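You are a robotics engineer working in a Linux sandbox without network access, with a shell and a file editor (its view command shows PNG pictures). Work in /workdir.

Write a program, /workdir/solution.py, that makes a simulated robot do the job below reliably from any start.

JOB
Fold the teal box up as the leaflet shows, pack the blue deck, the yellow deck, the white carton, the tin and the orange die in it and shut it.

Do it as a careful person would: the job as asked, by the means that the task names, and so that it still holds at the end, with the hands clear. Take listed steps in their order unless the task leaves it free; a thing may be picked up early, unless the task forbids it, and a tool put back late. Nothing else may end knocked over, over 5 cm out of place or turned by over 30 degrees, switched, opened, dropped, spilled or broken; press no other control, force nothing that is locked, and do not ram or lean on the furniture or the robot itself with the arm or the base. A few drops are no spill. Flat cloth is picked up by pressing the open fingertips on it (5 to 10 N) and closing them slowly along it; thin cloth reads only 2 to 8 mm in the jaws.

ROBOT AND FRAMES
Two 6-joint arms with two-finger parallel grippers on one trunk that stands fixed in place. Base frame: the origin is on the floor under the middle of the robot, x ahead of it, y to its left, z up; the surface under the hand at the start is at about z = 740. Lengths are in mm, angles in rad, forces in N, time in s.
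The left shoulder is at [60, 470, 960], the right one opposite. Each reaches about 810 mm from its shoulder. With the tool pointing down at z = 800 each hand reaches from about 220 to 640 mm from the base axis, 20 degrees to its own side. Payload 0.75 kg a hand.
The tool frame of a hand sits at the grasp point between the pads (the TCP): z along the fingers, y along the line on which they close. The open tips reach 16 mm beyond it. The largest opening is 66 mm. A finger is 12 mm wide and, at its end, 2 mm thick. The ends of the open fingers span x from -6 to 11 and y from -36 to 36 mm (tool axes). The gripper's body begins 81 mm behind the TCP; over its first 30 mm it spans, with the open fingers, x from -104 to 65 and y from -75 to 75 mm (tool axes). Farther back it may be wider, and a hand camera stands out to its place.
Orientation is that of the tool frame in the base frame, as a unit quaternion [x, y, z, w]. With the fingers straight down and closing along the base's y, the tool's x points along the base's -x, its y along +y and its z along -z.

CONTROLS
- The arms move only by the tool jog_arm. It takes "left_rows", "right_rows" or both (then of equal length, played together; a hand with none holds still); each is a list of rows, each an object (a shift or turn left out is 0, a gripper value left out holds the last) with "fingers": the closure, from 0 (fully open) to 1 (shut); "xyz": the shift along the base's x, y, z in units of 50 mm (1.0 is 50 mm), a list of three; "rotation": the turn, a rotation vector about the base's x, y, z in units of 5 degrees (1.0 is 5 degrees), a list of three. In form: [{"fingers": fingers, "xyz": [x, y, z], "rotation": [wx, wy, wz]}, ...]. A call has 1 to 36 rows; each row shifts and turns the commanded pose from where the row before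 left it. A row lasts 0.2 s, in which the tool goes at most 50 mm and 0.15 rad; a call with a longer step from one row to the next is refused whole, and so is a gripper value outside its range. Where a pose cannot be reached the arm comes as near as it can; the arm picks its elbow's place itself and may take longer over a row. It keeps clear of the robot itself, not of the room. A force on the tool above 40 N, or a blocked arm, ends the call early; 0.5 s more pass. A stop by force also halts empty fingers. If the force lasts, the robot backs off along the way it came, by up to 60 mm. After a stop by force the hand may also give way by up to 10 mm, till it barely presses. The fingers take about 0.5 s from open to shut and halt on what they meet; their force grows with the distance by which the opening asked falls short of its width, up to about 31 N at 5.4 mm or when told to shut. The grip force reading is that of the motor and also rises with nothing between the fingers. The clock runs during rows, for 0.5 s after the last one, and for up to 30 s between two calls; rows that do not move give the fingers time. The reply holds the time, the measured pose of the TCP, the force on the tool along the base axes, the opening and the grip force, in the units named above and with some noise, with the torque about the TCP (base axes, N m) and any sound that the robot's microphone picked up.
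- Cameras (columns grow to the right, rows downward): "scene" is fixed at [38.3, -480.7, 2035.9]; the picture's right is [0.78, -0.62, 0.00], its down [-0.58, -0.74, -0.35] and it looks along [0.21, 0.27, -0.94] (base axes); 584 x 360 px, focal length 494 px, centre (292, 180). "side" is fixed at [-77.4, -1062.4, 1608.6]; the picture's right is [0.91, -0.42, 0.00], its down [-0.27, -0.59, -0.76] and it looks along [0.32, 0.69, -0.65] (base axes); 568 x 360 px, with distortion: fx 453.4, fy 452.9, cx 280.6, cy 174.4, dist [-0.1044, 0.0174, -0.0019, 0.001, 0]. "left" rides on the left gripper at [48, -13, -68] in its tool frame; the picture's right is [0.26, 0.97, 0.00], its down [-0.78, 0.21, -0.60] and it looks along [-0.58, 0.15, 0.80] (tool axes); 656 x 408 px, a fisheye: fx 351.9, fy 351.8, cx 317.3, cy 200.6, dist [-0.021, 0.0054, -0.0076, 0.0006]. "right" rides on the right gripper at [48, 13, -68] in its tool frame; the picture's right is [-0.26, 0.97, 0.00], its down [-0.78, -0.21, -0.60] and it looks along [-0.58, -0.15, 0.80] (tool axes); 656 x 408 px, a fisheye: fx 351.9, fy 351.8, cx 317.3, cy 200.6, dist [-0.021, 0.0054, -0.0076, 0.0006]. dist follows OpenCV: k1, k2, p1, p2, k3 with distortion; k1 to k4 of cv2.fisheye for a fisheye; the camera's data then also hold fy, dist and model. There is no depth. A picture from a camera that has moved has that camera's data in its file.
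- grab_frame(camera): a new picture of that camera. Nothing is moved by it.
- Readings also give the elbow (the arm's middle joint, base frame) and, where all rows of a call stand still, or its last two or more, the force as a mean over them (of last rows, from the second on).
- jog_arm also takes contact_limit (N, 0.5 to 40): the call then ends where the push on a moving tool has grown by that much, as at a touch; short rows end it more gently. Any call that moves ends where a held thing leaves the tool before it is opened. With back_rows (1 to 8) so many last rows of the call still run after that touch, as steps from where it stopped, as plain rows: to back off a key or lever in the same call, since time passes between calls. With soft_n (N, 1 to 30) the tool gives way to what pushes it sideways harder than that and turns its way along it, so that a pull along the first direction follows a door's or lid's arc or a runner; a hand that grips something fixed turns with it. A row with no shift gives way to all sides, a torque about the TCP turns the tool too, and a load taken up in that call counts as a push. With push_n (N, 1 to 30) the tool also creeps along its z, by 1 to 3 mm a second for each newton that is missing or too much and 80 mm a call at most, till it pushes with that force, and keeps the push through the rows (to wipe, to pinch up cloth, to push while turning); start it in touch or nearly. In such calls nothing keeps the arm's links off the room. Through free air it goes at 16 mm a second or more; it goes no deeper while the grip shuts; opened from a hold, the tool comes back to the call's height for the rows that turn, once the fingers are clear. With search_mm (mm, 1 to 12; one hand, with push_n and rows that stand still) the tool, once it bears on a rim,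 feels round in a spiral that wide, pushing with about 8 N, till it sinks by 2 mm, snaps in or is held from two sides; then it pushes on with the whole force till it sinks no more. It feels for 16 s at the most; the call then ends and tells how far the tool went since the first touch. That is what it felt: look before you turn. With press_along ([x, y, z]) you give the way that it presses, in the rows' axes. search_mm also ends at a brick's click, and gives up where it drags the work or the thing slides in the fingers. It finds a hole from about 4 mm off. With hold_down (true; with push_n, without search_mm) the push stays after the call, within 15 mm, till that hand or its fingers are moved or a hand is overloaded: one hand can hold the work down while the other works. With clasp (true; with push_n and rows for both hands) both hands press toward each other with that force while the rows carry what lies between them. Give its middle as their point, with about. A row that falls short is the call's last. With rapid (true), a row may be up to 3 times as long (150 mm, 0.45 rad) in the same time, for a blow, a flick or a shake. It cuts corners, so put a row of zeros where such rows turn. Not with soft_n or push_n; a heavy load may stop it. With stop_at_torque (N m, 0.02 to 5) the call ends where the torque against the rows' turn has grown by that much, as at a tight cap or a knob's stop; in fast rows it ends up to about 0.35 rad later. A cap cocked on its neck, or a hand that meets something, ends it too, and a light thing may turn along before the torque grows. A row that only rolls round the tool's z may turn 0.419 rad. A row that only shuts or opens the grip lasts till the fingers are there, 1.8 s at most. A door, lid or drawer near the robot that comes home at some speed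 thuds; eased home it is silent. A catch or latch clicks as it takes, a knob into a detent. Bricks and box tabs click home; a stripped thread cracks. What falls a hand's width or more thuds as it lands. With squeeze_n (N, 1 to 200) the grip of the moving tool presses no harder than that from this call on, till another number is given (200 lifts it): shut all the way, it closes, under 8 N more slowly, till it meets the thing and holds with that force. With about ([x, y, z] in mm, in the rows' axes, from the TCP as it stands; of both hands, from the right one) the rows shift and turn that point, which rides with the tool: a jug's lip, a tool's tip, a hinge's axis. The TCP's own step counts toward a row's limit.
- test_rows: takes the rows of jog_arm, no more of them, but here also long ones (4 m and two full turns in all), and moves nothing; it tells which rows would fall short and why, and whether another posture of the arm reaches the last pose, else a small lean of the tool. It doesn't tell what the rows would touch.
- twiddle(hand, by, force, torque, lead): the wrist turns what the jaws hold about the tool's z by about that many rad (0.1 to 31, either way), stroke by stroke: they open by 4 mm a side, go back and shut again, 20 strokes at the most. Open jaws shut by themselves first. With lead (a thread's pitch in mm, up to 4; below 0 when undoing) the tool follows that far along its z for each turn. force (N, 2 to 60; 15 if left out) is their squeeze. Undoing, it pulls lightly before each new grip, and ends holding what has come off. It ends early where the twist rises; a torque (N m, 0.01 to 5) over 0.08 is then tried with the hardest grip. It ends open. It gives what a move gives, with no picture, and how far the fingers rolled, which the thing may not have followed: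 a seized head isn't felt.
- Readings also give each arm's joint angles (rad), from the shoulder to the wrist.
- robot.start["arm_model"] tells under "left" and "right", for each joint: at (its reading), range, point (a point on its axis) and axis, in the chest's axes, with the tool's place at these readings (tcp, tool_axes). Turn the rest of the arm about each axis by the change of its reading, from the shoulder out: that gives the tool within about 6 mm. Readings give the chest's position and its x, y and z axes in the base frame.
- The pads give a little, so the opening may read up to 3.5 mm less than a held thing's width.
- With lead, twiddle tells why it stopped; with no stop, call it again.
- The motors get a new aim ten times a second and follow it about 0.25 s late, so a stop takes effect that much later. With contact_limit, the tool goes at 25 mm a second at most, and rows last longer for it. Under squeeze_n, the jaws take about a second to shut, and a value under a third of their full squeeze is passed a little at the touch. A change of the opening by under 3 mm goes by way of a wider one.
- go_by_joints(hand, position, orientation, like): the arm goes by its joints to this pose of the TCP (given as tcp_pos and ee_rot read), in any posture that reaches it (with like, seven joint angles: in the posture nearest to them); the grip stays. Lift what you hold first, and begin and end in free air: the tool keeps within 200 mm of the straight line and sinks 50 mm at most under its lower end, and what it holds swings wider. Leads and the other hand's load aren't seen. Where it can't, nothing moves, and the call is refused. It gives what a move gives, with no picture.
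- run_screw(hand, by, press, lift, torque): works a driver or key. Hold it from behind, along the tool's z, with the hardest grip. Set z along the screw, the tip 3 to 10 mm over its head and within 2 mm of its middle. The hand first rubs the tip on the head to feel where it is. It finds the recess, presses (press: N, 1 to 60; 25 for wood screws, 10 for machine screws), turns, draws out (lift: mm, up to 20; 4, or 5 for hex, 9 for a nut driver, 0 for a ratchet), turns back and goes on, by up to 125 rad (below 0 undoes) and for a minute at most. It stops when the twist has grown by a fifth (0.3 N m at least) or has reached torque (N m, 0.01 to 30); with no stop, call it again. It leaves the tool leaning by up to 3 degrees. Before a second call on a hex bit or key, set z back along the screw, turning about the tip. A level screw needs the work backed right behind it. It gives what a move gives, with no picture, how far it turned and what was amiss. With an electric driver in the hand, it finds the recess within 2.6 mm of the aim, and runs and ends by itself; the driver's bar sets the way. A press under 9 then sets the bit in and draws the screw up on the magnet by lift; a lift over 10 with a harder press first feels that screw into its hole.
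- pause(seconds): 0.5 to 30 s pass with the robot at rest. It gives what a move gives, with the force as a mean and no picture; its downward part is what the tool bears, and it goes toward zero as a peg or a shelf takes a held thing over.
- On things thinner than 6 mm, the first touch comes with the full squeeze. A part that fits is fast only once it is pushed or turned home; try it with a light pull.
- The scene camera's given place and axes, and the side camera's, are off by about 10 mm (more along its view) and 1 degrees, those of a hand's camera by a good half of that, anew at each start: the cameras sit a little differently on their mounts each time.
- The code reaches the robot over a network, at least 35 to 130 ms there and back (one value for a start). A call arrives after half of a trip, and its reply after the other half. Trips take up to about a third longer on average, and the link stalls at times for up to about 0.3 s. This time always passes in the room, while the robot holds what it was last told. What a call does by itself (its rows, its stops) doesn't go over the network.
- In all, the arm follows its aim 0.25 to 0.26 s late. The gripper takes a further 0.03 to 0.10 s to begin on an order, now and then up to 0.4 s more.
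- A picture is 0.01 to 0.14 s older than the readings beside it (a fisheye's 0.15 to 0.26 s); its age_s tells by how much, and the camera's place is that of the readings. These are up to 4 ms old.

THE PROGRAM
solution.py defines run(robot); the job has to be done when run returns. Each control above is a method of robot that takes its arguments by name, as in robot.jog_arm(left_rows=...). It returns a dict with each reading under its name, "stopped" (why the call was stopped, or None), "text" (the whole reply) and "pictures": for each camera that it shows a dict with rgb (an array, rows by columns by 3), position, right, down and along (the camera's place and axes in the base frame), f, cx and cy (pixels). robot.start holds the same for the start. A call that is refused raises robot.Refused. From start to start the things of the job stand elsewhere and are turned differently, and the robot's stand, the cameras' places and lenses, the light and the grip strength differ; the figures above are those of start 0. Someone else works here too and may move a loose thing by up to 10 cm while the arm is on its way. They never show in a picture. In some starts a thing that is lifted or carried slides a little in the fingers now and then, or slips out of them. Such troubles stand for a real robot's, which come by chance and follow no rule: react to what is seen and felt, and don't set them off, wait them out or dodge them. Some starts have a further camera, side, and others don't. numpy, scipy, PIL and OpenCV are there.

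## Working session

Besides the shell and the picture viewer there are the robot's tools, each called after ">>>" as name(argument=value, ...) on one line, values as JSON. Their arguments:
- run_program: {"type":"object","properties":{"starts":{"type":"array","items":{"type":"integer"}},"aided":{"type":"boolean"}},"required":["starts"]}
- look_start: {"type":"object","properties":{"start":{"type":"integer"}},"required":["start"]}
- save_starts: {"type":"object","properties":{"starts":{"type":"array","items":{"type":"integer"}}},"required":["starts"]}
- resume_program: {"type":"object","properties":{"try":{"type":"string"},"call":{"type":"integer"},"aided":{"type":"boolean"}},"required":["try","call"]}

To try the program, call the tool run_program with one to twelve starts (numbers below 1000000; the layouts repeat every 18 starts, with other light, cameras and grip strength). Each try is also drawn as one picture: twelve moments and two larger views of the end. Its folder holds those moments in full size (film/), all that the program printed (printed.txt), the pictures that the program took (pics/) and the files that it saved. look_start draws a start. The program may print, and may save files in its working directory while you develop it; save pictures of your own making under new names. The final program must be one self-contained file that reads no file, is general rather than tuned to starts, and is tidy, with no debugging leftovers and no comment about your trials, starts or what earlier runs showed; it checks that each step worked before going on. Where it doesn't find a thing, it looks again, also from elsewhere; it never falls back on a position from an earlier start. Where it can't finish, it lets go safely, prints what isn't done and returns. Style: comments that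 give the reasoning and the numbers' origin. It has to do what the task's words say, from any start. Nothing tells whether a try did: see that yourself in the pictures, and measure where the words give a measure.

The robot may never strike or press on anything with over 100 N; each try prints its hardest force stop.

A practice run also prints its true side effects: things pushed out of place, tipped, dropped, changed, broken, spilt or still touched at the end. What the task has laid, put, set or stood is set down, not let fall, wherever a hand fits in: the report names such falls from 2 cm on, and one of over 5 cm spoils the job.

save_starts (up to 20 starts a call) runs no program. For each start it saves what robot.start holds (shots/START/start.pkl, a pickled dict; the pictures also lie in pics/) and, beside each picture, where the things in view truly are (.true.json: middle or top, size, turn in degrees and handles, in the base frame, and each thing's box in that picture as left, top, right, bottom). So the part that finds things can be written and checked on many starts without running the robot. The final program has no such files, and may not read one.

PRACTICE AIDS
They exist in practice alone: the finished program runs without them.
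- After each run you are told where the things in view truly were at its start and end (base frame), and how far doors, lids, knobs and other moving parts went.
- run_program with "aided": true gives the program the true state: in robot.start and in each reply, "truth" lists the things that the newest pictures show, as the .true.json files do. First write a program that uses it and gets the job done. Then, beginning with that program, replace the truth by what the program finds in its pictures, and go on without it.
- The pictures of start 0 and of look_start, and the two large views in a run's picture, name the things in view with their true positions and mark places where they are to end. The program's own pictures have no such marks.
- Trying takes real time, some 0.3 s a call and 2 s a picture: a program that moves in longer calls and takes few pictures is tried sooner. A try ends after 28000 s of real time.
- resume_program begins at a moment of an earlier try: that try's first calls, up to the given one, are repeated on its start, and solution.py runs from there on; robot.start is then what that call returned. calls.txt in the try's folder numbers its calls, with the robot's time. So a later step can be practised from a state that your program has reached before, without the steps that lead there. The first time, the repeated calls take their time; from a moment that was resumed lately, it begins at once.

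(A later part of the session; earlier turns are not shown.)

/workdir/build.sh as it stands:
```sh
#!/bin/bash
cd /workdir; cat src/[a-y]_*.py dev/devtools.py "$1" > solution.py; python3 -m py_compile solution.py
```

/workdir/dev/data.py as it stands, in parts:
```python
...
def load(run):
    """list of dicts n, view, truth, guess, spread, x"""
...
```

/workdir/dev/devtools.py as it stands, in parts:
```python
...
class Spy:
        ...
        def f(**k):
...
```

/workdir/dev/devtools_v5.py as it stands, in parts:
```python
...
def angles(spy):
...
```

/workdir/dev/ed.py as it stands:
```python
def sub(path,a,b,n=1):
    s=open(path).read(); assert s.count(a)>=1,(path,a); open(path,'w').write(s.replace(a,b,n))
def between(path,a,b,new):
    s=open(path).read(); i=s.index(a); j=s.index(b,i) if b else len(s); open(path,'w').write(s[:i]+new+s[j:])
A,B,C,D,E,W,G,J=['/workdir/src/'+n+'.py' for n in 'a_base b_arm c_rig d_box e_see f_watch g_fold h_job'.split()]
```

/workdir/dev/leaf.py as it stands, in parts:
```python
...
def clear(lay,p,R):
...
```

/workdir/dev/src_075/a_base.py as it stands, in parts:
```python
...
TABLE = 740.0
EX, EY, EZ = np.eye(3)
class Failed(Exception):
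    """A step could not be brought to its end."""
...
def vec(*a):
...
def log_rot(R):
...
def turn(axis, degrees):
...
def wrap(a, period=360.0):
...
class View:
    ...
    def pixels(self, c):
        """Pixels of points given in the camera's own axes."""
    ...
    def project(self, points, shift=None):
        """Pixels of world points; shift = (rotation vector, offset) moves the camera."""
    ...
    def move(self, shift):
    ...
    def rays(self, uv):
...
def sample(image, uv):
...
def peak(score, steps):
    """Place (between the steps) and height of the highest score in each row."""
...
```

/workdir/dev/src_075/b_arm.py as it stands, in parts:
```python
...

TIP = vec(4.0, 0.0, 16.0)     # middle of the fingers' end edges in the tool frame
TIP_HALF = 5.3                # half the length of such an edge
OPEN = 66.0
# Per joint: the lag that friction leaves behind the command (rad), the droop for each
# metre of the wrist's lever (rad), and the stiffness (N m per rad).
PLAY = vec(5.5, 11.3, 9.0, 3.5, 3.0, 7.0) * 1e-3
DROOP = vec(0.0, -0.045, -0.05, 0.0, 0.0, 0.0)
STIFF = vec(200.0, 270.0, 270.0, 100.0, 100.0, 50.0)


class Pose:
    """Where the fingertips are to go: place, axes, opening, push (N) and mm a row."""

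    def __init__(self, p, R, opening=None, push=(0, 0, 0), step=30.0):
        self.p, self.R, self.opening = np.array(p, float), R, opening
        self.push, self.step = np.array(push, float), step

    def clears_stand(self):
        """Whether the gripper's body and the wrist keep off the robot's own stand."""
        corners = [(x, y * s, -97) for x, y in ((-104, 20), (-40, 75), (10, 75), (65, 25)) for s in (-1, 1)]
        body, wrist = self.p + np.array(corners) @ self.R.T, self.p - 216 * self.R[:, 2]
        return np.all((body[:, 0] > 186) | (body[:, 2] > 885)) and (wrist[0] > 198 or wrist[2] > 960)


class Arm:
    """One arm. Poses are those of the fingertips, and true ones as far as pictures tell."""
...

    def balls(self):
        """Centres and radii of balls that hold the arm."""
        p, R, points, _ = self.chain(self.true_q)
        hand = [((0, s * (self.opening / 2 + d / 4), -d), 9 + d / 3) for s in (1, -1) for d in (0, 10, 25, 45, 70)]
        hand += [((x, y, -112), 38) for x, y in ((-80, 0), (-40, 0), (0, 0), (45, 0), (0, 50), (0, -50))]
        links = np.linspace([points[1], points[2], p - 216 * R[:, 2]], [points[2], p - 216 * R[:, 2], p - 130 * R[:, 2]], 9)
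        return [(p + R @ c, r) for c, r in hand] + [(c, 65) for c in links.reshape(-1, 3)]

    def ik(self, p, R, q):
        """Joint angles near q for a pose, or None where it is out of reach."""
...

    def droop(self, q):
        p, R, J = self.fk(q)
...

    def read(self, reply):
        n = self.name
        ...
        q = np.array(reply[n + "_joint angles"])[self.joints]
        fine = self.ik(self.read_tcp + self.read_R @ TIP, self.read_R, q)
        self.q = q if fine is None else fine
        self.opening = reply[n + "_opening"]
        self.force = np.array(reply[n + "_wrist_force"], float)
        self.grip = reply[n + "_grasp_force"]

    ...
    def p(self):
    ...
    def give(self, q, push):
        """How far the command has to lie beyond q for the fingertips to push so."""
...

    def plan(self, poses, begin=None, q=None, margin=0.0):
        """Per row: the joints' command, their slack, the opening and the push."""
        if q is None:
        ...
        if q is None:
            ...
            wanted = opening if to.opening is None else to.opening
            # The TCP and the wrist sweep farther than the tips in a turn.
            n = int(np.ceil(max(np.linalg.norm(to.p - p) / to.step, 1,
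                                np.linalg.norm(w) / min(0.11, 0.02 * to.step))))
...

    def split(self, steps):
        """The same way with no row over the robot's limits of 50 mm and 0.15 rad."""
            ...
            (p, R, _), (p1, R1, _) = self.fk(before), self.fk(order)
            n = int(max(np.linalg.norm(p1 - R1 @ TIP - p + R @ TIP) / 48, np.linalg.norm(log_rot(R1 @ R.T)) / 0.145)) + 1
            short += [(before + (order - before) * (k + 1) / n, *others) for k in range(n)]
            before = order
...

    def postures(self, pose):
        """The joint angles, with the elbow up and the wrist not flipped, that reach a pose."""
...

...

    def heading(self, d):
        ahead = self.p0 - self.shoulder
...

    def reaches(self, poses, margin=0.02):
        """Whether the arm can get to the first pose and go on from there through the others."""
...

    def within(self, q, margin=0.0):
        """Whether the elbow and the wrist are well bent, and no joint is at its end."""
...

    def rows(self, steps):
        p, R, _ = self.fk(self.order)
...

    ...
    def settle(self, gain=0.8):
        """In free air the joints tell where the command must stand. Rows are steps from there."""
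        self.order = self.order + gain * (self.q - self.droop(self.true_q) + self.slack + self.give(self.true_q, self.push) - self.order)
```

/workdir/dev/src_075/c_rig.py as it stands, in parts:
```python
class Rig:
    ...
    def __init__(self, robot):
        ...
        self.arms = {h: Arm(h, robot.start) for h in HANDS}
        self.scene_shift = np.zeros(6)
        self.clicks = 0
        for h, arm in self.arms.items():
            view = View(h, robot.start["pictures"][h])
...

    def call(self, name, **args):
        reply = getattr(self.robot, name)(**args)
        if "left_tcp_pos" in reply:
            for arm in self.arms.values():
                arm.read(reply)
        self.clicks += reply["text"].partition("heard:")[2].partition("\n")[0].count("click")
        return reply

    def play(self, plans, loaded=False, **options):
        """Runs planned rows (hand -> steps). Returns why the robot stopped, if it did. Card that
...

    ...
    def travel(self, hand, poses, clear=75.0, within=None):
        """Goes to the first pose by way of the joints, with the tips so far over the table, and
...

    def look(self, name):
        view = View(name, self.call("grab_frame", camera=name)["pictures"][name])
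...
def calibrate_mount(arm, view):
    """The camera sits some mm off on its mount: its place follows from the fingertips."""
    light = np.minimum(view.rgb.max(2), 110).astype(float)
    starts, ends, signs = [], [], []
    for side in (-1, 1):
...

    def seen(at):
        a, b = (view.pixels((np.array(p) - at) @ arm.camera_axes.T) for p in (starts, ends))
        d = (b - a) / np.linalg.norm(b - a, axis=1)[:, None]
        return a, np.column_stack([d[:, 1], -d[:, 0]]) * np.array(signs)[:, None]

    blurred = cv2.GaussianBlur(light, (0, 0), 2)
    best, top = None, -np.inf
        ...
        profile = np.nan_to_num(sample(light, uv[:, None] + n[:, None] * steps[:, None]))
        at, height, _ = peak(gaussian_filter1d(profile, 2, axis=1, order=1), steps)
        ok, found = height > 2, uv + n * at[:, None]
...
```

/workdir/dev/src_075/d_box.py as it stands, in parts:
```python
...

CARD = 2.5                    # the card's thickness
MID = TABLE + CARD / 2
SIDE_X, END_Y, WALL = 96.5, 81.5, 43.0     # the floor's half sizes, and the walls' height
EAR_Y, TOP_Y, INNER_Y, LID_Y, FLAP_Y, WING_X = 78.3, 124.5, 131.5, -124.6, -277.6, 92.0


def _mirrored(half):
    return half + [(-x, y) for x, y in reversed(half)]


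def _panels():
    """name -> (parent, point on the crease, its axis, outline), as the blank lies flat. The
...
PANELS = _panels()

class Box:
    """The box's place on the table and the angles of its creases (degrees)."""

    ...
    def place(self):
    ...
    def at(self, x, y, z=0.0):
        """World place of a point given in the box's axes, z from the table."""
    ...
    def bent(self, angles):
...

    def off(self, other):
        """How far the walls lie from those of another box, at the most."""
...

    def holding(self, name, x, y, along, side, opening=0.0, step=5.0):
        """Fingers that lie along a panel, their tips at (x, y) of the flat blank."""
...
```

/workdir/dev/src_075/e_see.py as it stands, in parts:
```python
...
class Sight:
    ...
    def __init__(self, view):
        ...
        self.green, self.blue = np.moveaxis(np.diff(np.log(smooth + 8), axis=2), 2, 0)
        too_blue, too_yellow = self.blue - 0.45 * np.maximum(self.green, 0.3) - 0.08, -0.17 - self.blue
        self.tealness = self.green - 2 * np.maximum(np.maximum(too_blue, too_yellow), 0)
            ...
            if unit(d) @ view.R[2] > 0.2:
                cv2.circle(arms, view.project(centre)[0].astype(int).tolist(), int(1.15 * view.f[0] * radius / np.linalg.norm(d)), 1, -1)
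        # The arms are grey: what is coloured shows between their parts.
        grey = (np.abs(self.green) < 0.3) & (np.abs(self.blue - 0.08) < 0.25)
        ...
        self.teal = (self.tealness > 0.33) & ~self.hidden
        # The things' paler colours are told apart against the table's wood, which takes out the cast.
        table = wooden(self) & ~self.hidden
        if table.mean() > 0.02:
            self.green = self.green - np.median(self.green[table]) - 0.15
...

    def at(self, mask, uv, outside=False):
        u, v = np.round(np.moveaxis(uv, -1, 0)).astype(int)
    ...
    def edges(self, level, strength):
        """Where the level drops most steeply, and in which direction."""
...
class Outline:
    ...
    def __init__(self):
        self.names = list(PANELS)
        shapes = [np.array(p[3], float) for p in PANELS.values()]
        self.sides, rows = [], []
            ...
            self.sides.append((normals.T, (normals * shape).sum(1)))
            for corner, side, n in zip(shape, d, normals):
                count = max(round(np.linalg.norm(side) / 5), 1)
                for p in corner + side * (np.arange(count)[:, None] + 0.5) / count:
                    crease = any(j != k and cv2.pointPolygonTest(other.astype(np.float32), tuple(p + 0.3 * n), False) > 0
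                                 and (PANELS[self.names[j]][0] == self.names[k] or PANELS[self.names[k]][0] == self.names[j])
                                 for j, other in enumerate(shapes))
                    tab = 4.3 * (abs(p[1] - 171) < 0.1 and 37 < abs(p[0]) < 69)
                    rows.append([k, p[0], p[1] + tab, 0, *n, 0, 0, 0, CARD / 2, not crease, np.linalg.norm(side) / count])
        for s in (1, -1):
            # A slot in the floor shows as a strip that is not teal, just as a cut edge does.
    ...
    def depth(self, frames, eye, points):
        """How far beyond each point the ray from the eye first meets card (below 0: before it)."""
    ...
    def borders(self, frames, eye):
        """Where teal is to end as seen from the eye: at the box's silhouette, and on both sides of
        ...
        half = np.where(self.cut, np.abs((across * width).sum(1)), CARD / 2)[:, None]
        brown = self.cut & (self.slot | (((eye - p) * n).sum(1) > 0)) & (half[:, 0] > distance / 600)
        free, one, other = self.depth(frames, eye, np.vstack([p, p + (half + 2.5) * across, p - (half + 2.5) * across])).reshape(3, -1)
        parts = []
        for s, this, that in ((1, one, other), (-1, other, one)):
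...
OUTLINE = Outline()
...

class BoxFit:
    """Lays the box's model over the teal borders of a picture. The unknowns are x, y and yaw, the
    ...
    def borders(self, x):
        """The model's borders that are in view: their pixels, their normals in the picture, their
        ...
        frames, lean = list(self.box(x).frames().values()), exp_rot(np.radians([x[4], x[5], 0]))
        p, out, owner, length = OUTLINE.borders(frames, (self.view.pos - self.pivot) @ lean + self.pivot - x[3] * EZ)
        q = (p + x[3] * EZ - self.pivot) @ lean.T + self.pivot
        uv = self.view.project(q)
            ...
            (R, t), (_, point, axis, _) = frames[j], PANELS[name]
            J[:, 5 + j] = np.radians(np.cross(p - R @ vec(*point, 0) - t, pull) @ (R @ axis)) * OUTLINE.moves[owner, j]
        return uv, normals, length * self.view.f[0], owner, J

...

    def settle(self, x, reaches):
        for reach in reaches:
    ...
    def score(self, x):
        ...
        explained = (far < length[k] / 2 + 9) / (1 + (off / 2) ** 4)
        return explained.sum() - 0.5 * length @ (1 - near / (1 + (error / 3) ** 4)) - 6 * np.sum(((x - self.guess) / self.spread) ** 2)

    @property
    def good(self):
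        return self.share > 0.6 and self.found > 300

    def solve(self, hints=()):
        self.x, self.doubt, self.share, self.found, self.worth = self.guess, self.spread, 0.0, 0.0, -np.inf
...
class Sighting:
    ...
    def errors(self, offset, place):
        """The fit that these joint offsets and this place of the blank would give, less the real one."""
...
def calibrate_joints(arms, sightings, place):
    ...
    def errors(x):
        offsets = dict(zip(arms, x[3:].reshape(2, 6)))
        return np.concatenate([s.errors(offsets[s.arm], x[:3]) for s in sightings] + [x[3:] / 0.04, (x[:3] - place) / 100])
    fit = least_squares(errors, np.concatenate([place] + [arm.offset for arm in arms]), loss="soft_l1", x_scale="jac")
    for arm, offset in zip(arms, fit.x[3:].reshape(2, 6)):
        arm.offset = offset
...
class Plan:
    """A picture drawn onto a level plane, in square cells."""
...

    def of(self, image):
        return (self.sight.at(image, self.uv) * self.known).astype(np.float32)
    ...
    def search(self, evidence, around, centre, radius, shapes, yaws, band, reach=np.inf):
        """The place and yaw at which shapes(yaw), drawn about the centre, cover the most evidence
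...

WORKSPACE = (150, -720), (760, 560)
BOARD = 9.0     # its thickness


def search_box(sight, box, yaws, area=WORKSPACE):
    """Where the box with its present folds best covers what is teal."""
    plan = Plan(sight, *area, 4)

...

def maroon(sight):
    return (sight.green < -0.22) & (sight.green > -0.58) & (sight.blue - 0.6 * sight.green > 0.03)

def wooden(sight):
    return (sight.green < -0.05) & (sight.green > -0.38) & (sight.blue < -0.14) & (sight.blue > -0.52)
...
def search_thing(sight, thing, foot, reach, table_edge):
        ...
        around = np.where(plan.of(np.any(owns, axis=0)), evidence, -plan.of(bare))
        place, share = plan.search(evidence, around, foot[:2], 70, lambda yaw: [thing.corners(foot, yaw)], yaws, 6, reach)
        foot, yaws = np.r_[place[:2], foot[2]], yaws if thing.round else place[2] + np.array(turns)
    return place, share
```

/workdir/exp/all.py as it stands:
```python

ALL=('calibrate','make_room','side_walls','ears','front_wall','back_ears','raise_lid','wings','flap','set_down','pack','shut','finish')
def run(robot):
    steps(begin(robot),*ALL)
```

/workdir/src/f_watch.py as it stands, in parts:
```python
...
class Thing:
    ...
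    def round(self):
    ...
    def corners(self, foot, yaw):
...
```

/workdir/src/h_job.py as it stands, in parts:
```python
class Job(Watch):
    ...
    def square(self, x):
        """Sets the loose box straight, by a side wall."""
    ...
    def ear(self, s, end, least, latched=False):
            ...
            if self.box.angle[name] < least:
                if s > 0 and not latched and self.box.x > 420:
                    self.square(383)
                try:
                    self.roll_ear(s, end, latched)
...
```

View /tmp/a.png

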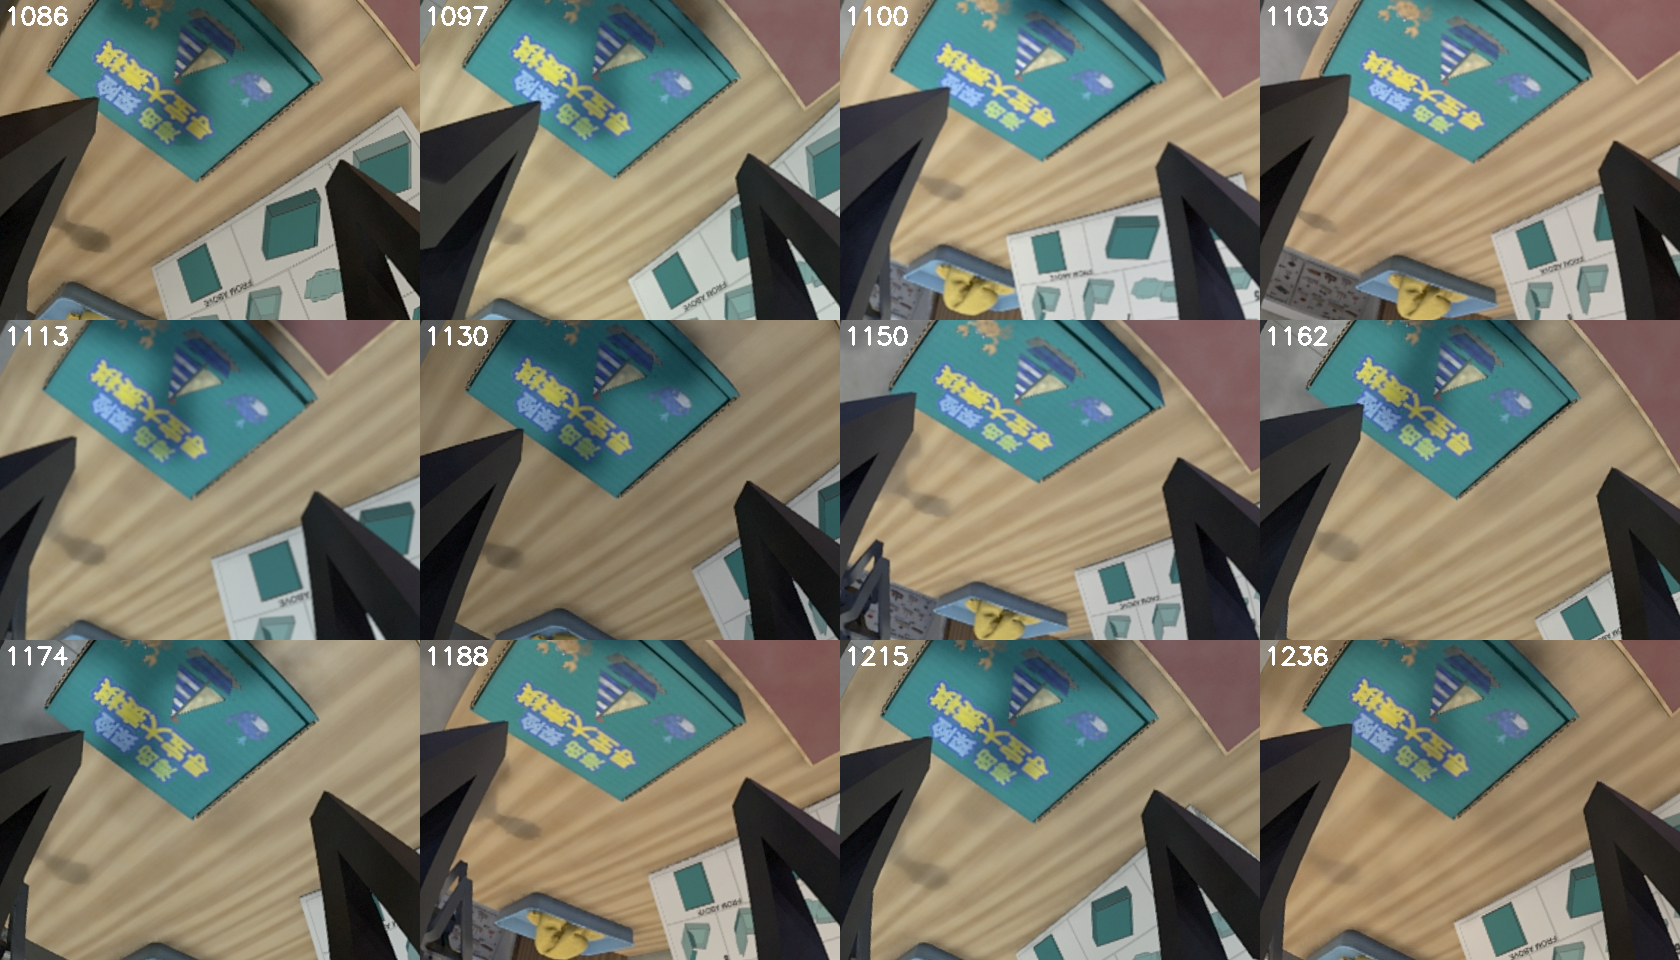

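```bash
cd /workdir; for d in runs/076_*; do echo $(basename $d) $(for k in B L P w+ w-; do grep -o " $k=[0-9-]*" $d/trace.txt | tail -1; done); done; sed -n '/== side_walls/,/== ears/p' runs/076_start1097/trace.txt | cut -c1-160; cat src/a_base.py
```

```text
076_start1086 B=86 L=93 P=86 w+=87 w-=91
076_start1097 B=88 L=89 P=91 w+=90 w-=92
076_start1100 B=89 L=94 P=86 w+=92 w-=85
076_start1103 B=85 L=92 P=88 w+=87 w-=91
076_start1113 B=87 L=90 P=90 w+=88 w-=91
076_start1130 B=90 L=91 P=90 w+=91 w-=93
076_start1150 B=84 L=92 P=87 w+=90 w-=89
076_start1162 B=90 L=91 P=90 w+=90 w-=87
076_start1174 B=88 L=93 P=87 w+=87 w-=89
076_start1188 B=90 L=90 P=91 w+=89 w-=89
076_start1215 B=85 L=93 P=87 w+=89 w-=90
076_start1236 B=86 L=93 P=87 w+=87 w-=87
== side_walls 120 t=331
[130r 79,51,22 o2 F0,2,0 | 389,-190,10 fe+=131 ]
[133r -19,-1,249 o66 SEE 0.97/849 dz1 e4,-5,-1 | 391,-187,10 fe+=76 ]
[142r 80,-51,24 o2 F-3,-1,2 | 425,-153,-12 be+=118 ]
[145r -22,-112,249 o66 SEE 0.97/970 dz-0 e3,-6,-1 | 426,-153,-11 be+=64 ]
[152r -76,-49,25 o2 F-1,-2,1 | 399,-128,6 be-=123 ]
[155r -53,-93,252 o66 SEE 0.99/1040 dz-0 e5,-5,-1 | 397,-126,5 be-=69 ]
[164r -78,54,20 o2 F1,2,0 | 392,-149,-3 fe-=132 ]
[167r -60,-15,247 o66 SEE 0.96/1083 dz0 e4,-5,0 | 393,-143,-4 fe-=75 ]
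== ears 167 t=495
import re
from contextlib import suppress
from itertools import product

import numpy as np
import cv2
from scipy.ndimage import gaussian_filter1d, map_coordinates
from scipy.optimize import least_squares
from scipy.spatial import cKDTree
from scipy.spatial.transform import Rotation

HANDS = ("left", "right")
TABLE = 740.0
EX, EY, EZ = np.eye(3)


class Failed(Exception):
    """A step could not be brought to its end."""


# ---------------------------------------------------------------- geometry

def vec(*a):
    return np.array(a, float)


def unit(v):
    v = np.asarray(v, float)
    return v / np.linalg.norm(v)


def exp_rot(w):
    return cv2.Rodrigues(np.asarray(w, float))[0]


def log_rot(R):
    return Rotation.from_matrix(R).as_rotvec()


def turn(axis, degrees):
    return exp_rot(unit(axis) * np.radians(degrees))


def sind(a):
    return np.sin(np.radians(a))


def cosd(a):
    return np.cos(np.radians(a))


def wrap(a, period=360.0):
    return (a + period / 2) % period - period / 2


def tool(z, y):
    """Tool axes with the fingers along z and the closing line as near to y as can be."""
    z = unit(z)
    y = unit(np.asarray(y, float) - z * (z @ y))
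    return np.column_stack([np.cross(y, z), y, z])


# ---------------------------------------------------------------- cameras

class View:
    """One picture with its lens and its place (rows of R: right, down, along)."""

    def __init__(self, name, pic):
        self.name = name
        self.rgb = pic["rgb"]
        self.pos = np.array(pic["position"], float)
        self.R = Rotation.from_matrix([pic["right"], pic["down"], pic["along"]]).as_matrix()
        self.f = vec(pic["f"], pic.get("fy", pic["f"]))
        self.c = vec(pic["cx"], pic["cy"])
        self.dist = np.array(pic.get("dist", np.zeros(5)), float)
        self.fisheye = pic.get("model") == "fisheye"
        self.opening = self.tips = self.tool = None     # of the hand that carries the camera
        self.balls = []                                 # round the arms that may be in the way

    def pixels(self, c):
        """Pixels of points given in the camera's own axes."""
        k = self.dist
        if self.fisheye:
            r = np.hypot(c[:, 0], c[:, 1]) + 1e-9
            t = np.minimum(np.arctan2(r, c[:, 2]), 1.5)
            t2 = t * t
            m = c[:, :2] * (t * (1 + t2 * (k[0] + t2 * (k[1] + t2 * (k[2] + t2 * k[3])))) / r)[:, None]
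        else:
            x, y = (c[:, :2] / np.maximum(c[:, 2:], 1.0)).T
            r2 = np.minimum(x * x + y * y, 1.5)
            s = 1 + r2 * (k[0] + r2 * (k[1] + r2 * k[4]))
            m = np.column_stack([x * s + 2 * k[2] * x * y + k[3] * (r2 + 2 * x * x),
                                 y * s + 2 * k[3] * x * y + k[2] * (r2 + 2 * y * y)])
        return m * self.f + self.c

    def project(self, points, shift=None):
        """Pixels of world points; shift = (rotation vector, offset) moves the camera."""
        d = np.atleast_2d(points) - self.pos
        if shift is not None:
            d = (d - shift[3:]) @ exp_rot(shift[:3])
        return self.pixels(d @ self.R.T)

    def move(self, shift):
        self.R = self.R @ exp_rot(shift[:3]).T
        self.pos = self.pos + shift[3:]

    def rays(self, uv):
        K = np.array([[self.f[0], 0, self.c[0]], [0, self.f[1], self.c[1]], [0, 0, 1]])
        undo = cv2.fisheye.undistortPoints if self.fisheye else cv2.undistortPoints
        m = undo(np.asarray(uv, float).reshape(-1, 1, 2), K, self.dist)[:, 0]
        return np.column_stack([m, np.ones(len(m))]) @ self.R

    def on_plane(self, uv, z):
        d = self.rays(uv)
        return self.pos + d * ((z - self.pos[2]) / d[:, 2])[:, None]


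def sample(image, uv):
    return map_coordinates(image, [uv[..., 1], uv[..., 0]], order=1, cval=np.nan)


def peak(score, steps):
    """Place (between the steps) and height of the highest score in each row."""
    rows = np.arange(len(score))
    k = score.argmax(1)
    j = np.clip(k, 1, score.shape[1] - 2)
    a, b, c = score[rows, j - 1], score[rows, j], score[rows, j + 1]
    sub = np.clip(0.5 * (a - c) / np.minimum(a - 2 * b + c, -1e-6), -0.5, 0.5)
    return steps[j] + sub * (steps[1] - steps[0]), np.where(j == k, b, 0.0), j
```

```bash
cd /workdir; cat > /tmp/t3.py <<'EOF'
exec(open('/workdir/dev/shots.py').read())
import itertools,sys
sys.path.insert(0,'/workdir/dev'); import leaf
R=Arm('right',pickle.load(open('/workdir/shots/0/start.pkl','rb')))
for latched,(x,y,yaw) in [(0,(382,-175,0)),(0,(391,-187,10)),(0,(391,-187,-10)),(0,(415,-160,15)),(0,(415,-160,-15)),(1,(388,-100,0))]:
  box=Box(x,y,yaw).bent({'side1':82,'side-1':82})
  for end in (1,-1):
    if latched and end>0: continue
    s=1; name=f"{'front' if end > 0 else 'back'} ear{s}"
    most, r, low = (160, 38, 20) if latched else (140, 32, 17)
    def pose(side, angle, up=low, opening=0.0, step=5.0):
        wall = 89 if latched else np.interp(angle, (30, 90), (89, 82))
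        return box.bent({name: angle, f"side{s}": wall}).holding(name, s * (SIDE_X + up), end * (EAR_Y + r), (-s, 0), side, opening, step)
    out=[]
    for k in (1,-1):
        P=[pose(k,a) for a in np.linspace(70*latched,most,12)]
        out.append('k=%d reach %d%d clear %s'%(k,R.reaches(P,0.08),R.reaches(P,0.02),[round(min(leaf.clear(l,p.p-p.R@TIP,p.R) for p in P)) for l in (6,17,15)]))
    print((x,y,yaw),name,*out,sep=' | ')
EOF
python3 /tmp/t3.py; python3 dev/calls.py 076_start1097 44 52 | cut -c1-200; sed -n 1,12p runs/076_start1097/trace.txt | cut -c1-170
```

```text
(382, -175, 0) | front ear1 | k=1 reach 00 clear [41, 41, 74] | k=-1 reach 11 clear [20, 19, 54]
(382, -175, 0) | back ear1 | k=1 reach 11 clear [6, 8, 26] | k=-1 reach 00 clear [19, 25, 56]
(391, -187, 10) | front ear1 | k=1 reach 00 clear [47, 48, 73] | k=-1 reach 11 clear [26, 26, 63]
(391, -187, 10) | back ear1 | k=1 reach 11 clear [-13, -11, 4] | k=-1 reach 00 clear [-10, 3, 34]
(391, -187, -10) | front ear1 | k=1 reach 00 clear [11, 10, 49] | k=-1 reach 11 clear [-3, -3, 26]
(391, -187, -10) | back ear1 | k=1 reach 11 clear [9, 11, 46] | k=-1 reach 00 clear [31, 40, 55]
(415, -160, 15) | front ear1 | k=1 reach 00 clear [32, 32, 66] | k=-1 reach 00 clear [15, 14, 61]
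(415, -160, 15) | back ear1 | k=1 reach 11 clear [-36, -35, -21] | k=-1 reach 00 clear [-38, -37, -6]
(415, -160, -15) | front ear1 | k=1 reach 00 clear [-20, -21, 25] | k=-1 reach 00 clear [-28, -28, 5]
(415, -160, -15) | back ear1 | k=1 reach 11 clear [-3, -1, 26] | k=-1 reach 00 clear [21, 24, 39]
(388, -100, 0) | back ear1 | k=1 reach 11 clear [29, 30, 48] | k=-1 reach 11 clear [47, 47, 71]
44 l 0 [299.3 573.4 982.5] z [ 1.  -0.9] F [ 1.  -0.3 -0.9] o65.9 g0.0 r 3 [ 484.4 -176.5  749.6] z [-3.9  0. ] F [1.2 0.2 1.1] o65.9 g0.1  
45 l 0 [299.3 573.4 982.5] z [ 1.  -0.9] F [-0.2  0.5 -1.6] o65.9 g0.0 r 3 [ 485.8 -178.8  748.3] z [-4.2  0.6] F [0.3 0.  0.7] o65.9 g0.1  
46 l 0 [299.3 573.4 982.6] z [ 1.  -0.9] F [0.5 0.1 0.3] o65.9 g0.0 r 4 [ 484.9 -181.8  742.1] z [-4.9 -0.9] F [-9.3 -7.6 22. ] o64.6 g0.1 4.5 
47 l 0 [299.3 573.4 982.6] z [ 1.  -0.9] F [-0.3  0.6 -0.2] o65.9 g0.2 r 15 [ 491.4 -182.2  741. ] z [-3.5 -0.9] F [-6.4 -4.1 22.4] o51.7 g0.0  
48 l 0 [299.2 573.4 982.6] z [ 1.  -0.9] F [-0.2  0.5 -0.3] o65.9 g0.1 r 19 [ 492.  -182.1  740.8] z [-3.  -0.8] F [-4.7 -3.6 21.7] o50.1 g1.9  
49 l 0 [299.2 573.4 982.6] z [ 1.  -0.9] F [ 0.3 -0.3  0. ] o65.9 g0.0 r 19 [ 491.2 -182.2  740.8] z [-2.8 -1. ] F [-4.9 -2.9 21.7] o51.5 g2.2  
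50 l 0 [299.2 573.5 982.7] z [ 1.2 -0.9] F [ 1.1 -1.   0.2] o65.9 g0.1 r 20 [ 489.2 -181.7  740.7] z [-2.6 -1.1] F [-8.5 -5.4 23.6] o57.5 g3.9  
51 l 0 [299.2 573.5 982.7] z [ 1.2 -0.9] F [0.7 0.4 0. ] o65.9 g0.0 r 8 [ 475.3 -183.6  752. ] z [19.1 -2.1] F [10.9  2.8 25. ] o55.1 g14.4 16 
52 l 0 [299.2 573.5 982.7] z [ 1.2 -0.9] F [ 1.3 -0.1 -1.1] o65.9 g0.1 r 1 [ 469.9 -181.2  752.3] z [19.  -2.5] F [ 0.5 -1.8  4.2] o54.0 g0.1  
cal 9 2.1 scene 0.87 board [400. 151.] 56 <blue 0.89  e4,-7,-1 > <yell 0.95  e5,-6,-2 > <whit 0.90  e6,-6,-3 > <tin 0.82  e4,-7,0 > <oran 0.87  e5,-7,-14 > edge 198 == ca
== make_room 25 t=58
[27r 106,-8,71 o66 SEE 0.99/674 dz-0 e5,-5,-1 | 326,-163,-4 ]
[29r 4,-39,67 o66 SEE 0.92/1025 dz-0 e4,-5,0 | 326,-163,-4 ]
[39r -38,-60,247 o66 SEE 0.99/834 dz0 e5,-5,-1 | 371,-157,-4 ]
[41r 114,-16,73 o66 SEE 1.00/628 dz-1 e4,-4,-1 | 371,-157,-4 ]
firm .14/0 .16/2 .14/2 .8/4 [55r 115,-13,72 o66 SEE 0.97/528 dz-1 e5,-5,-1 | 365,-155,-6 s+=8 ]
meet1 r50:-1/6 r60:1/5 [67r 110,-9,75 o66 SEE 0.99/531 dz-2 e6,-5,0 | 357,-155,-7 s+=25 ]
meet-1 r60:1/7 r96:-2/5 [75r 115,-6,76 o65 SEE 1.00/518 dz-0 e5,-4,-1 | 346,-156,-7 s+=68 ]
[84r -38,-46,250 o66 SEE 0.99/849 dz1 e5,-6,-1 | 393,-173,1 s+=81 ]
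[86r -113,-12,69 o66 SEE 0.99/691 dz-0 e5,-4,-1 | 393,-173,1 ]
.11/4 b10/9 r40:-1/5 r50:0/6 r55:-0/6 [103r -117,-10,78 o66 SEE 1.00/616 dz0 e5,-4,-1 | 406,-169,1 s-=23 ]
```

```bash
cd /workdir; cat > /tmp/e4.py <<'EOF'
exec(open('/workdir/dev/ed.py').read())
sub(J,'''                if s > 0 and not latched and self.box.x > 420:
                    self.square(383)
''','''                if not latched and self.box.at(s * SIDE_X, end * EAR_Y)[0] > 495:
                    self.square(378)
''')
EOF
python3 /tmp/e4.py; python3 dev/moved.py '076_*' | cut -c1-200; for s in 1162 1100; do sed -n '/== set_down/,/== pack/p' runs/076_start$s/trace.txt | sed 's/\[[^]]*\]//g' | tr '\n' ' ' | tr -s ' ' | cut -c1-1500; echo; done; grep -h "held thing" runs/076_*/trace.txt | sed 's/.*!! [0-9]* //' | cut -c1-100 | sed 's/row [0-9]*//' | sort | uniq -c
```

```text
076_start1086 ['361 white carton [ 61. -11.]']
076_start1097 []
076_start1100 ['201 white carton [-42. -24.]']
076_start1103 ['34 orange die [  6. 116.]', '34 yellow deck [ -6. 119.]', '34 tin [  0. 112.]', '34 white carton [  1. 119.]', '34 blue deck [ -7. 113.]', '340 red parts board [  0. 119.]']
076_start1113 []
076_start1130 []
076_start1150 []
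076_start1162 ['361 blue deck [-22.  -9.]']
076_start1174 []
076_start1188 []
076_start1215 ['361 white carton [86. 38.]']
076_start1236 []
== set_down 353 t=1063 <blue 0.59 232,270,-84 e-1,3,2 > left 26 w0 <blue 0.30 232,270,-84 e21,12,4 > <blue 0.95 216,263,-88 e4,5,0 > <blue 0.64 210,260,-87 e-1,2,1 > left 26 w52 <blue 0.62 39,-37,1 e3,6,1 > <yell 0.56 235,177,88 e-1,4,1 > left 20 w52 <yell 0.59 -33,-38,0 e4,4,1 > <whit 0.73 138,173,-84 e0,2,1 > left 12 w40 <whit 0.77 46,20,0 e4,-4,1 > <whit 0.93 47,29,-1 e5,5,0 > <tin 0.87 139,272,0 e3,5,0 > left 0 w45 <tin 0.62 -40,26,0 e7,-1,0 > <oran 0.89 54,223,16 e4,2,2 > left 12 w24 <oran 0.72 3,20,3 e4,1,4 > == pack 426 t=1214 

== set_down 336 t=1004 <blue 0.64 132,246,-87 e0,-4,0 > left 36 w52 <blue 0.57 40,-35,1 e4,1,0 > <yell 0.74 129,149,88 e0,-3,1 > left 26 w52 <yell 0.69 -32,-40,0 e3,-1,0 > <whit 0.22 33,154,-88 e44,25,-8 > <whit 0.90 -5,126,-78 e5,-3,2 > <whit 0.97 -10,128,-81 e0,-1,-1 > right 0 w40 <whit 0.90 47,35,0 e3,1,0 > <tin 0.90 36,245,0 e4,-2,0 > left 12 w45 <tin 0.79 -44,33,0 e3,-1,0 > <oran 0.83 -55,197,12 e4,-4,-2 > <oran 0.89 -54,197,13 e5,-4,-1 > left 12 w24 <oran 0.84 2,28,2 e4,-1,2 > == pack 399 t=1141 

      8  (left): held thing left tool
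     32  (right): held thing left tool
```

```bash
cd /workdir; for f in src/*.py; do echo $f $(awk 'length>120' $f | wc -l) $(awk 'length>130' $f | wc -l); done; python3 -c "import black" 2>&1; python3 -c "import autopep8" 2>&1; python3 -c "import yapf" 2>&1; python3 -c "import pyflakes" 2>&1; cat src/*.py > /tmp/all.py; python3 - <<'EOF'
import ast,re
s=open('/tmp/all.py').read(); t=ast.parse(s)
names={n.name for n in ast.walk(t) if isinstance(n,(ast.FunctionDef,ast.ClassDef))}|{x.id for n in t.body if isinstance(n,ast.Assign) for x in ast.walk(n) if isinstance(x,ast.Name) and isinstance(x.ctx,ast.Store)}
for n in sorted(names):
    if len(re.findall(r'\b'+n+r'\b',s))<2: print('unused',n)
attrs={n.attr for n in ast.walk(t) if isinstance(n,ast.Attribute) and isinstance(n.ctx,ast.Store)}
loads={n.attr for n in ast.walk(t) if isinstance(n,ast.Attribute) and isinstance(n.ctx,ast.Load)}
print('stored only',attrs-loads)
meth={n.name for c in t.body if isinstance(c,ast.ClassDef) for n in c.body if isinstance(n,ast.FunctionDef)}
print('methods never read',meth-loads)
EOF
grep -n "project(" src/*.py | grep -c shift; grep -n "\.tilt(\|\.rays(\|\.on_plane(" src/*.py
```

```text
src/a_base.py 0 0
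src/b_arm.py 3 1
src/c_rig.py 0 0
src/d_box.py 0 0
src/e_see.py 8 3
src/f_watch.py 11 2
src/g_fold.py 6 1
src/h_job.py 33 17
Traceback (most recent call last):
  File "<string>", line 1, in <module>
    import black
ModuleNotFoundError: No module named 'black'
Traceback (most recent call last):
  File "<string>", line 1, in <module>
    import autopep8
ModuleNotFoundError: No module named 'autopep8'
Traceback (most recent call last):
  File "<string>", line 1, in <module>
    import yapf
ModuleNotFoundError: No module named 'yapf'
Traceback (most recent call last):
  File "<string>", line 1, in <module>
    import pyflakes
ModuleNotFoundError: No module named 'pyflakes'
unused Rig
unused STEPS
unused attempt
unused on_plane
stored only {'force'}
methods never read {'__init__', 'tilt', 'attempt', 'on_plane'}
1
src/a_base.py:114:        d = self.rays(uv)
```

```bash
cd /workdir; cp -r src dev/src_076b; cat >> dev/ed.py <<'EOF'
import textwrap
def _find(L,anchor,path):
    k=[i for i,l in enumerate(L) if anchor in l]; assert len(k)==1,(path,anchor,k); return k[0]
def note(path,anchor,text):
    """comment before the line that holds the anchor"""
    L=open(path).read().split('\n'); i=_find(L,anchor,path); pad=L[i][:len(L[i])-len(L[i].lstrip())]
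    L[i:i]=textwrap.wrap(text,108,initial_indent=pad+'# ',subsequent_indent=pad+'# '); open(path,'w').write('\n'.join(L))
def doc(path,anchor,text):
    """docstring for the def that holds the anchor; replaces an old one"""
    L=open(path).read().split('\n'); i=_find(L,anchor,path); pad=L[i][:len(L[i])-len(L[i].lstrip())]+'    '; j=i+1
    if L[j].strip().startswith('"""'):
        while not (L[j].rstrip().endswith('"""') and L[j].strip()!='"""'): j+=1
        j+=1
    paras=('"""'+text+'"""').split('\n'); new=[]
    for p in paras: new+=textwrap.wrap(p,108,initial_indent=pad,subsequent_indent=pad)+['']
    L[i+1:j]=new[:-1]; open(path,'w').write('\n'.join(L))
EOF
cat > /tmp/t1.py <<'EOF'
exec(open('/workdir/dev/ed.py').read())
# ---- base
sub(A,'import re\n','''"""Folds the teal box from its flat blank, packs five things in it and shuts it.

The program keeps a model of the box: its place and the angle of each crease. It fits that model to the
hands' pictures before and after each stroke, and each step goes on from the angles that are seen. So a
stroke that fails, or a box that has been moved, only leads to the stroke being done again.

The arms are soft (about 1 N per mm at the fingertips), so a force is made by commanding beyond the touch,
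and an error of a few mm costs only a few N. A crease that was bent to some angle springs back to about
0.56 x (angle - 12), so panels are bent well past where they are to stay.

Lengths are in mm, forces in N, angles in degrees; only joint angles and rotation vectors are in rad.
The sizes of the blank, the things and the fingers are measured from pictures of them.
"""
import re
''')
sub(A,'TABLE = 740.0\n','TABLE = 740.0     # its height, from the robot\'s description\n')
between(A,'    def project(self, points, shift=None):','    def move(self, shift):','''    def project(self, points):
        """Pixels of points given in the base frame."""
        return self.pixels((np.atleast_2d(points) - self.pos) @ self.R.T)

''')
between(A,'    def rays(self, uv):','def sample(','\n')
doc(A,'def move(self, shift)','Turns the camera by the rotation vector shift[:3], and shifts it by shift[3:].')
doc(A,'def pixels(self, c)',"Pixels of points given in the camera's own axes, by OpenCV's lens models. Points far outside the picture are clamped, as the polynomials turn back there.")
doc(A,'def wrap(','The angle brought to within half a period of zero.')
doc(A,'def sample(','The picture\'s values between its pixels; nan outside it.')
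# ---- arm
between(B,'TIP = vec','class Pose','''TIP = vec(4.0, 0.0, 16.0)     # middle of the fingers' end edges in the tool frame
TIP_HALF = 5.3                # half the length of such an edge
WRIST = 216.0                 # from the fingertips back to the wrist, by the arm's model
OPEN = 66.0                   # the largest opening
# Per joint: the lag that friction leaves behind the command (rad), the droop for each metre of the wrist's
# lever (rad), and the stiffness (N m per rad). They are measured as commanded less read joint angles.
PLAY = vec(5.5, 11.3, 9.0, 3.5, 3.0, 7.0) * 1e-3
DROOP = vec(0.0, -0.045, -0.05, 0.0, 0.0, 0.0)
STIFF = vec(200.0, 270.0, 270.0, 100.0, 100.0, 50.0)


''')
s=open(B).read().replace('216 *','WRIST *'); open(B,'w').write(s)
doc(B,'class Pose','Where the fingertips are to go: place, axes, opening, push (N), and the step to get there (mm for each row of 0.2 s).')
doc(B,'def clears_stand',"Whether the gripper's body and the wrist keep off the robot's own stand. The body's corners are those of the robot's description; the limits are about where the robot stops short of the stand.")
sub(B,"        self.force = np.array(reply[n + \"_wrist_force\"], float)\n","        self.force = np.array(reply[n + \"_wrist_force\"], float)  #DEV\n")
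doc(B,'def balls','Centres and radii of balls that hold the arm, to tell what it hides in a picture.')
sub(B,"        links = np.linspace([points[1], points[2], p - WRIST * R[:, 2]], [points[2], p - WRIST * R[:, 2], p - 130 * R[:, 2]], 9)\n",
"        wrist = p - WRIST * R[:, 2]\n        links = np.linspace([points[1], points[2], wrist], [points[2], wrist, p - 130 * R[:, 2]], 9)\n")
doc(B,'def ik(','Joint angles near q for a pose, or None where it is out of reach. Damped least squares, in which a rad of turn counts as 200 mm.')
doc(B,'def droop','How far the joints hang below their command under the weight of the arm.')
note(B,'fine = self.ik(self.read_tcp','The joint angles are read to a thousandth of a rad only; the pose is finer.')
doc(B,'def plan(',"Rows that lead straight from pose to pose, from the pose begin or the posture q, else from where the arm is. Per row: the joints' command, their slack, the opening and the push.")
doc(B,'def postures','The joint angles, with the elbow up and the wrist not flipped, that reach a pose; or None.')
doc(B,'def heading',"The first joint's angle that points the arm along d.")
doc(B,'def within(',"Whether no joint is at its end, and the elbow and the wrist are well bent: stretched out, they lose a direction of travel.")
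doc(B,'def rows(','Planned steps as jog_arm takes them: shifts of the TCP in 50 mm, turns in 5 degrees.')
sub(B,'''            # The TCP and the wrist sweep farther than the tips in a turn.
''','''            # The TCP and the wrist sweep farther than the tips in a turn, so turns are limited too.
''')
sub(B,"            n = int(max(np.linalg.norm(p1 - R1 @ TIP - p + R @ TIP) / 48, np.linalg.norm(log_rot(R1 @ R.T)) / 0.145)) + 1\n",
"            shift, turned = np.linalg.norm(p1 - R1 @ TIP - p + R @ TIP), np.linalg.norm(log_rot(R1 @ R.T))\n            n = int(max(shift / 48, turned / 0.145)) + 1\n")
sub(B,"        self.order = self.order + gain * (self.q - self.droop(self.true_q) + self.slack + self.give(self.true_q, self.push) - self.order)\n",
"        seen = self.q - self.droop(self.true_q) + self.slack + self.give(self.true_q, self.push)\n        self.order = self.order + gain * (seen - self.order)\n")
# ---- rig
sub(C,'''        self.scene_shift = np.zeros(6)
        self.clicks = 0
''','''        self.scene_shift = np.zeros(6)     # what sets the scene camera right
        self.clicks = 0                    # heard so far
''')
sub(C,'''        reply = getattr(self.robot, name)(**args)
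''','''        try:
            reply = getattr(self.robot, name)(**args)
        except self.robot.Refused as refusal:
            raise Failed(f"the robot refused a call ({refusal})") from refusal
''')
doc(C,'def play(','Runs planned rows (hand -> steps), 36 to a call. Returns why the robot stopped, if it did. Card that leaves the fingers ends a call too; the rows then go on, unless the hand is loaded.')
doc(C,'def move(','One hand goes through the poses, and stays at the last for so many more rows.')
doc(C,'def look(',"A new picture. A hand's camera is placed by the corrected arm, not by the readings.")
sub(C,'''    """The camera sits some mm off on its mount: its place follows from the fingertips."""
''','''    """The camera sits some mm off on its mount: its place follows from the fingertips."""
    # The fingers are black, so all that is brighter than 110 is background alike.
''')
sub(C,'''    def seen(at):
''','''    def seen(at):
        """The edges' pixels and outward normals for a camera at this place."""
''')
note(C,'blurred = cv2.GaussianBlur(light','First a grid over twice the error that the mount may have, then a fit to the nearest edges.')
sub(C,"at, height, _ = peak(","at, height = peak(")
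sub(A,"np.where(j == k, b, 0.0), j","np.where(j == k, b, 0.0)")
# ---- box
between(D,'CARD = 2.5','def _mirrored','''CARD = 2.5                    # the card's thickness
MID = TABLE + CARD / 2
SIDE_X, END_Y, WALL = 96.5, 81.5, 43.0     # the floor's half sizes, and the walls' height
# Where the other creases lie on the flat blank.
EAR_Y, TOP_Y, INNER_Y, LID_Y, FLAP_Y, WING_X = 78.3, 124.5, 131.5, -124.6, -277.6, 92.0


''')
doc(D,'def _panels',"name -> (parent, point on the crease, its axis, outline), as the blank lies flat. The box's x runs across it, its y toward the front wall, which rolls over. A positive angle folds up. As the box is worked on, side 1 is the far one from the robot, and the front is to the robot's left.")
sub(D,"class Box:\n",'class Box:\n')
doc(D,'def off(','How far the walls lie from those of another box, at the most: a corner goes 2.2 mm for each degree.')
doc(D,'def holding(','Fingers that lie along a panel, their tips at (x, y) of the flat blank. The side says which way round the hand is.')
# ---- see
note(E,'too_blue, too_yellow =','The card is much greener than red, and about as blue as green. The blue tub and deck lie to one side of that, the green tin to the other.')
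sub(E,"                cv2.circle(arms, view.project(centre)[0].astype(int).tolist(), int(1.15 * view.f[0] * radius / np.linalg.norm(d)), 1, -1)\n",
"                size = int(1.15 * view.f[0] * radius / np.linalg.norm(d))\n                cv2.circle(arms, view.project(centre)[0].astype(int).tolist(), size, 1, -1)\n")
sub(E,"        # The things' paler colours are told apart against the table's wood, which takes out the cast.\n",
"        # The things' paler colours are told apart against the table's wood, which takes out the cast.\n        # Without a cast the wood has green -0.15 and blue -0.30.\n")
doc(E,'def at(self, mask','The mask at these pixels.')
sub(E,'''                    crease = any(j != k and cv2.pointPolygonTest(other.astype(np.float32), tuple(p + 0.3 * n), False) > 0
                                 and (PANELS[self.names[j]][0] == self.names[k] or PANELS[self.names[k]][0] == self.names[j])
                                 for j, other in enumerate(shapes))
''','''                    crease = any(cv2.pointPolygonTest(other, tuple(p + 0.3 * n), False) > 0 for other in joined)
                    # The inner wall's two tabs stand out by 4.3 mm.
''')
sub(E,'''            for corner, side, n in zip(shape, d, normals):
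''','''            joined = [other.astype(np.float32) for name, other in zip(self.names, shapes)
                      if PANELS[name][0] == self.names[k] or PANELS[self.names[k]][0] == name]
            for corner, side, n in zip(shape, d, normals):
''')
sub(E,"                    rows.append([k, p[0], p[1] + tab, 0, *n, 0, 0, 0, CARD / 2, not crease, np.linalg.norm(side) / count])\n",
"                    length = np.linalg.norm(side) / count\n                    rows.append([k, p[0], p[1] + tab, 0, *n, 0, 0, 0, CARD / 2, not crease, length])\n")
note(E,'shapes = [np.array(p[3], float)',"A row for each 5 mm of edge: its panel, place, normal, half the width of its brown strip (as a vector), its kind (0 crease, 1 cut, 2 slot) and its length.")
sub(E,'''        free, one, other = self.depth(frames, eye, np.vstack([p, p + (half + 2.5) * across, p - (half + 2.5) * across])).reshape(3, -1)
''','''        # Rays to each point, and to just beside it, tell whether it is hidden and where there is card.
        beside = (half + 2.5) * across
        free, one, other = self.depth(frames, eye, np.vstack([p, p + beside, p - beside])).reshape(3, -1)
''')
note(E,'brown = self.cut &','A cut edge shows where it faces the eye and is about a pixel wide or more.')
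doc(E,'class BoxFit',"Lays the box's model over the teal borders of a picture. The unknowns are x, y and yaw, the hand's error in height and lean, and the creases' angles. The spread says how far each may lie from its guess.")
sub(E,"        p, out, owner, length = OUTLINE.borders(frames, (self.view.pos - self.pivot) @ lean + self.pivot - x[3] * EZ)\n",
"        eye = (self.view.pos - self.pivot) @ lean + self.pivot - x[3] * EZ\n        p, out, owner, length = OUTLINE.borders(frames, eye)\n")
sub(E,"            J[:, 5 + j] = np.radians(np.cross(p - R @ vec(*point, 0) - t, pull) @ (R @ axis)) * OUTLINE.moves[owner, j]\n",
"            lever = p - R @ vec(*point, 0) - t\n            J[:, 5 + j] = np.radians(np.cross(lever, pull) @ (R @ axis)) * OUTLINE.moves[owner, j]\n")
doc(E,'def settle(self, x','Gauss-Newton steps, each matching borders that lie within its reach (pixels).')
sub(E,"        return explained.sum() - 0.5 * length @ (1 - near / (1 + (error / 3) ** 4)) - 6 * np.sum(((x - self.guess) / self.spread) ** 2)\n",
"        lacking = length @ (1 - near / (1 + (error / 3) ** 4))\n        return explained.sum() - 0.5 * lacking - 6 * np.sum(((x - self.guess) / self.spread) ** 2)\n")
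doc(E,'def good(self)',"A right fit finds about nine tenths of the model's borders, a wrong one under a half.")
doc(E,'def solve(self, hints',"Settles from several places, among them the hints, and then from several angles of each crease that is in doubt. Keeps the best, with its standard deviations as doubt.")
sub(E,"        return np.concatenate([s.errors(offsets[s.arm], x[:3]) for s in sightings] + [x[3:] / 0.04, (x[:3] - place) / 100])\n",
"        # The hands lie 2 to 6 degrees off their readings, which makes about 0.04 rad for each joint.\n        priors = [x[3:] / 0.04, (x[:3] - place) / 100]\n        return np.concatenate([s.errors(offsets[s.arm], x[:3]) for s in sightings] + priors)\n")
sub(E,"    fit = least_squares(errors, np.concatenate([place] + [arm.offset for arm in arms]), loss=\"soft_l1\", x_scale=\"jac\")\n",
"    guess = np.concatenate([place] + [arm.offset for arm in arms])\n    fit = least_squares(errors, guess, loss=\"soft_l1\", x_scale=\"jac\")\n")
sub(E,'WORKSPACE = (150, -720), (760, 560)\n','WORKSPACE = (150, -720), (760, 560)     # the part of the table that the arms reach\n')
sub(E,'BOARD = 9.0     # its thickness\n','BOARD = 9.0                             # the thickness of the board on which the things lie\n')
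sub(E,'def search_box(sight, box, yaws, area=WORKSPACE):','def search_box(sight, box, yaws):')
sub(E,'plan = Plan(sight, *area, 4)','plan = Plan(sight, *WORKSPACE, 4)')
doc(E,'def search_box','Where the box with its present folds best covers what is teal. No part of the blank lies over 340 mm from the middle of its floor.')
doc(E,'def maroon',"The board's colour.")
doc(E,'def wooden',"The table's colour.")
doc(E,'def of(self, image)','A mask or level of the picture, cell by cell; 0 where the cell is not seen.')
sub(E,"        place, share = plan.search(evidence, around, foot[:2], 70, lambda yaw: [thing.corners(foot, yaw)], yaws, 6, reach)\n",
"        place, share = plan.search(evidence, around, foot[:2], 70, lambda yaw: [thing.corners(foot, yaw)],\n                                   yaws, 6, reach)\n")
EOF
python3 /tmp/t1.py && ./build.sh exp/all.py; awk 'length>120 {print FILENAME": "FNR}' src/[a-e]*.py; grep -n "peak(" src/*.py; grep -ho "SEE [0-9.]*/" runs/07[3-6]*/trace.txt | cut -c5-7 | sort | uniq -c;  grep -ho "BLIND [0-9.]*/" runs/07[3-6]*/trace.txt | cut -c7-9 | sort | uniq -c
```

```text
src/a_base.py:126:def peak(score, steps):
src/c_rig.py:140:        at, height = peak(gaussian_filter1d(profile, 2, axis=1, order=1), steps)
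src/e_see.py:76:        at = peak(np.nan_to_num(sample(slope, uv[:, None] + normals[:, None] * steps[:, None])), steps)[0]
     47 0.6
    143 0.7
    492 0.8
   1136 0.9
    328 1.0
      2 0.0
      3 0.1
      2 0.2
      9 0.3
     12 0.4
     31 0.5
      5 0.6
     11 0.7
     10 0.9
      1 1.0
```

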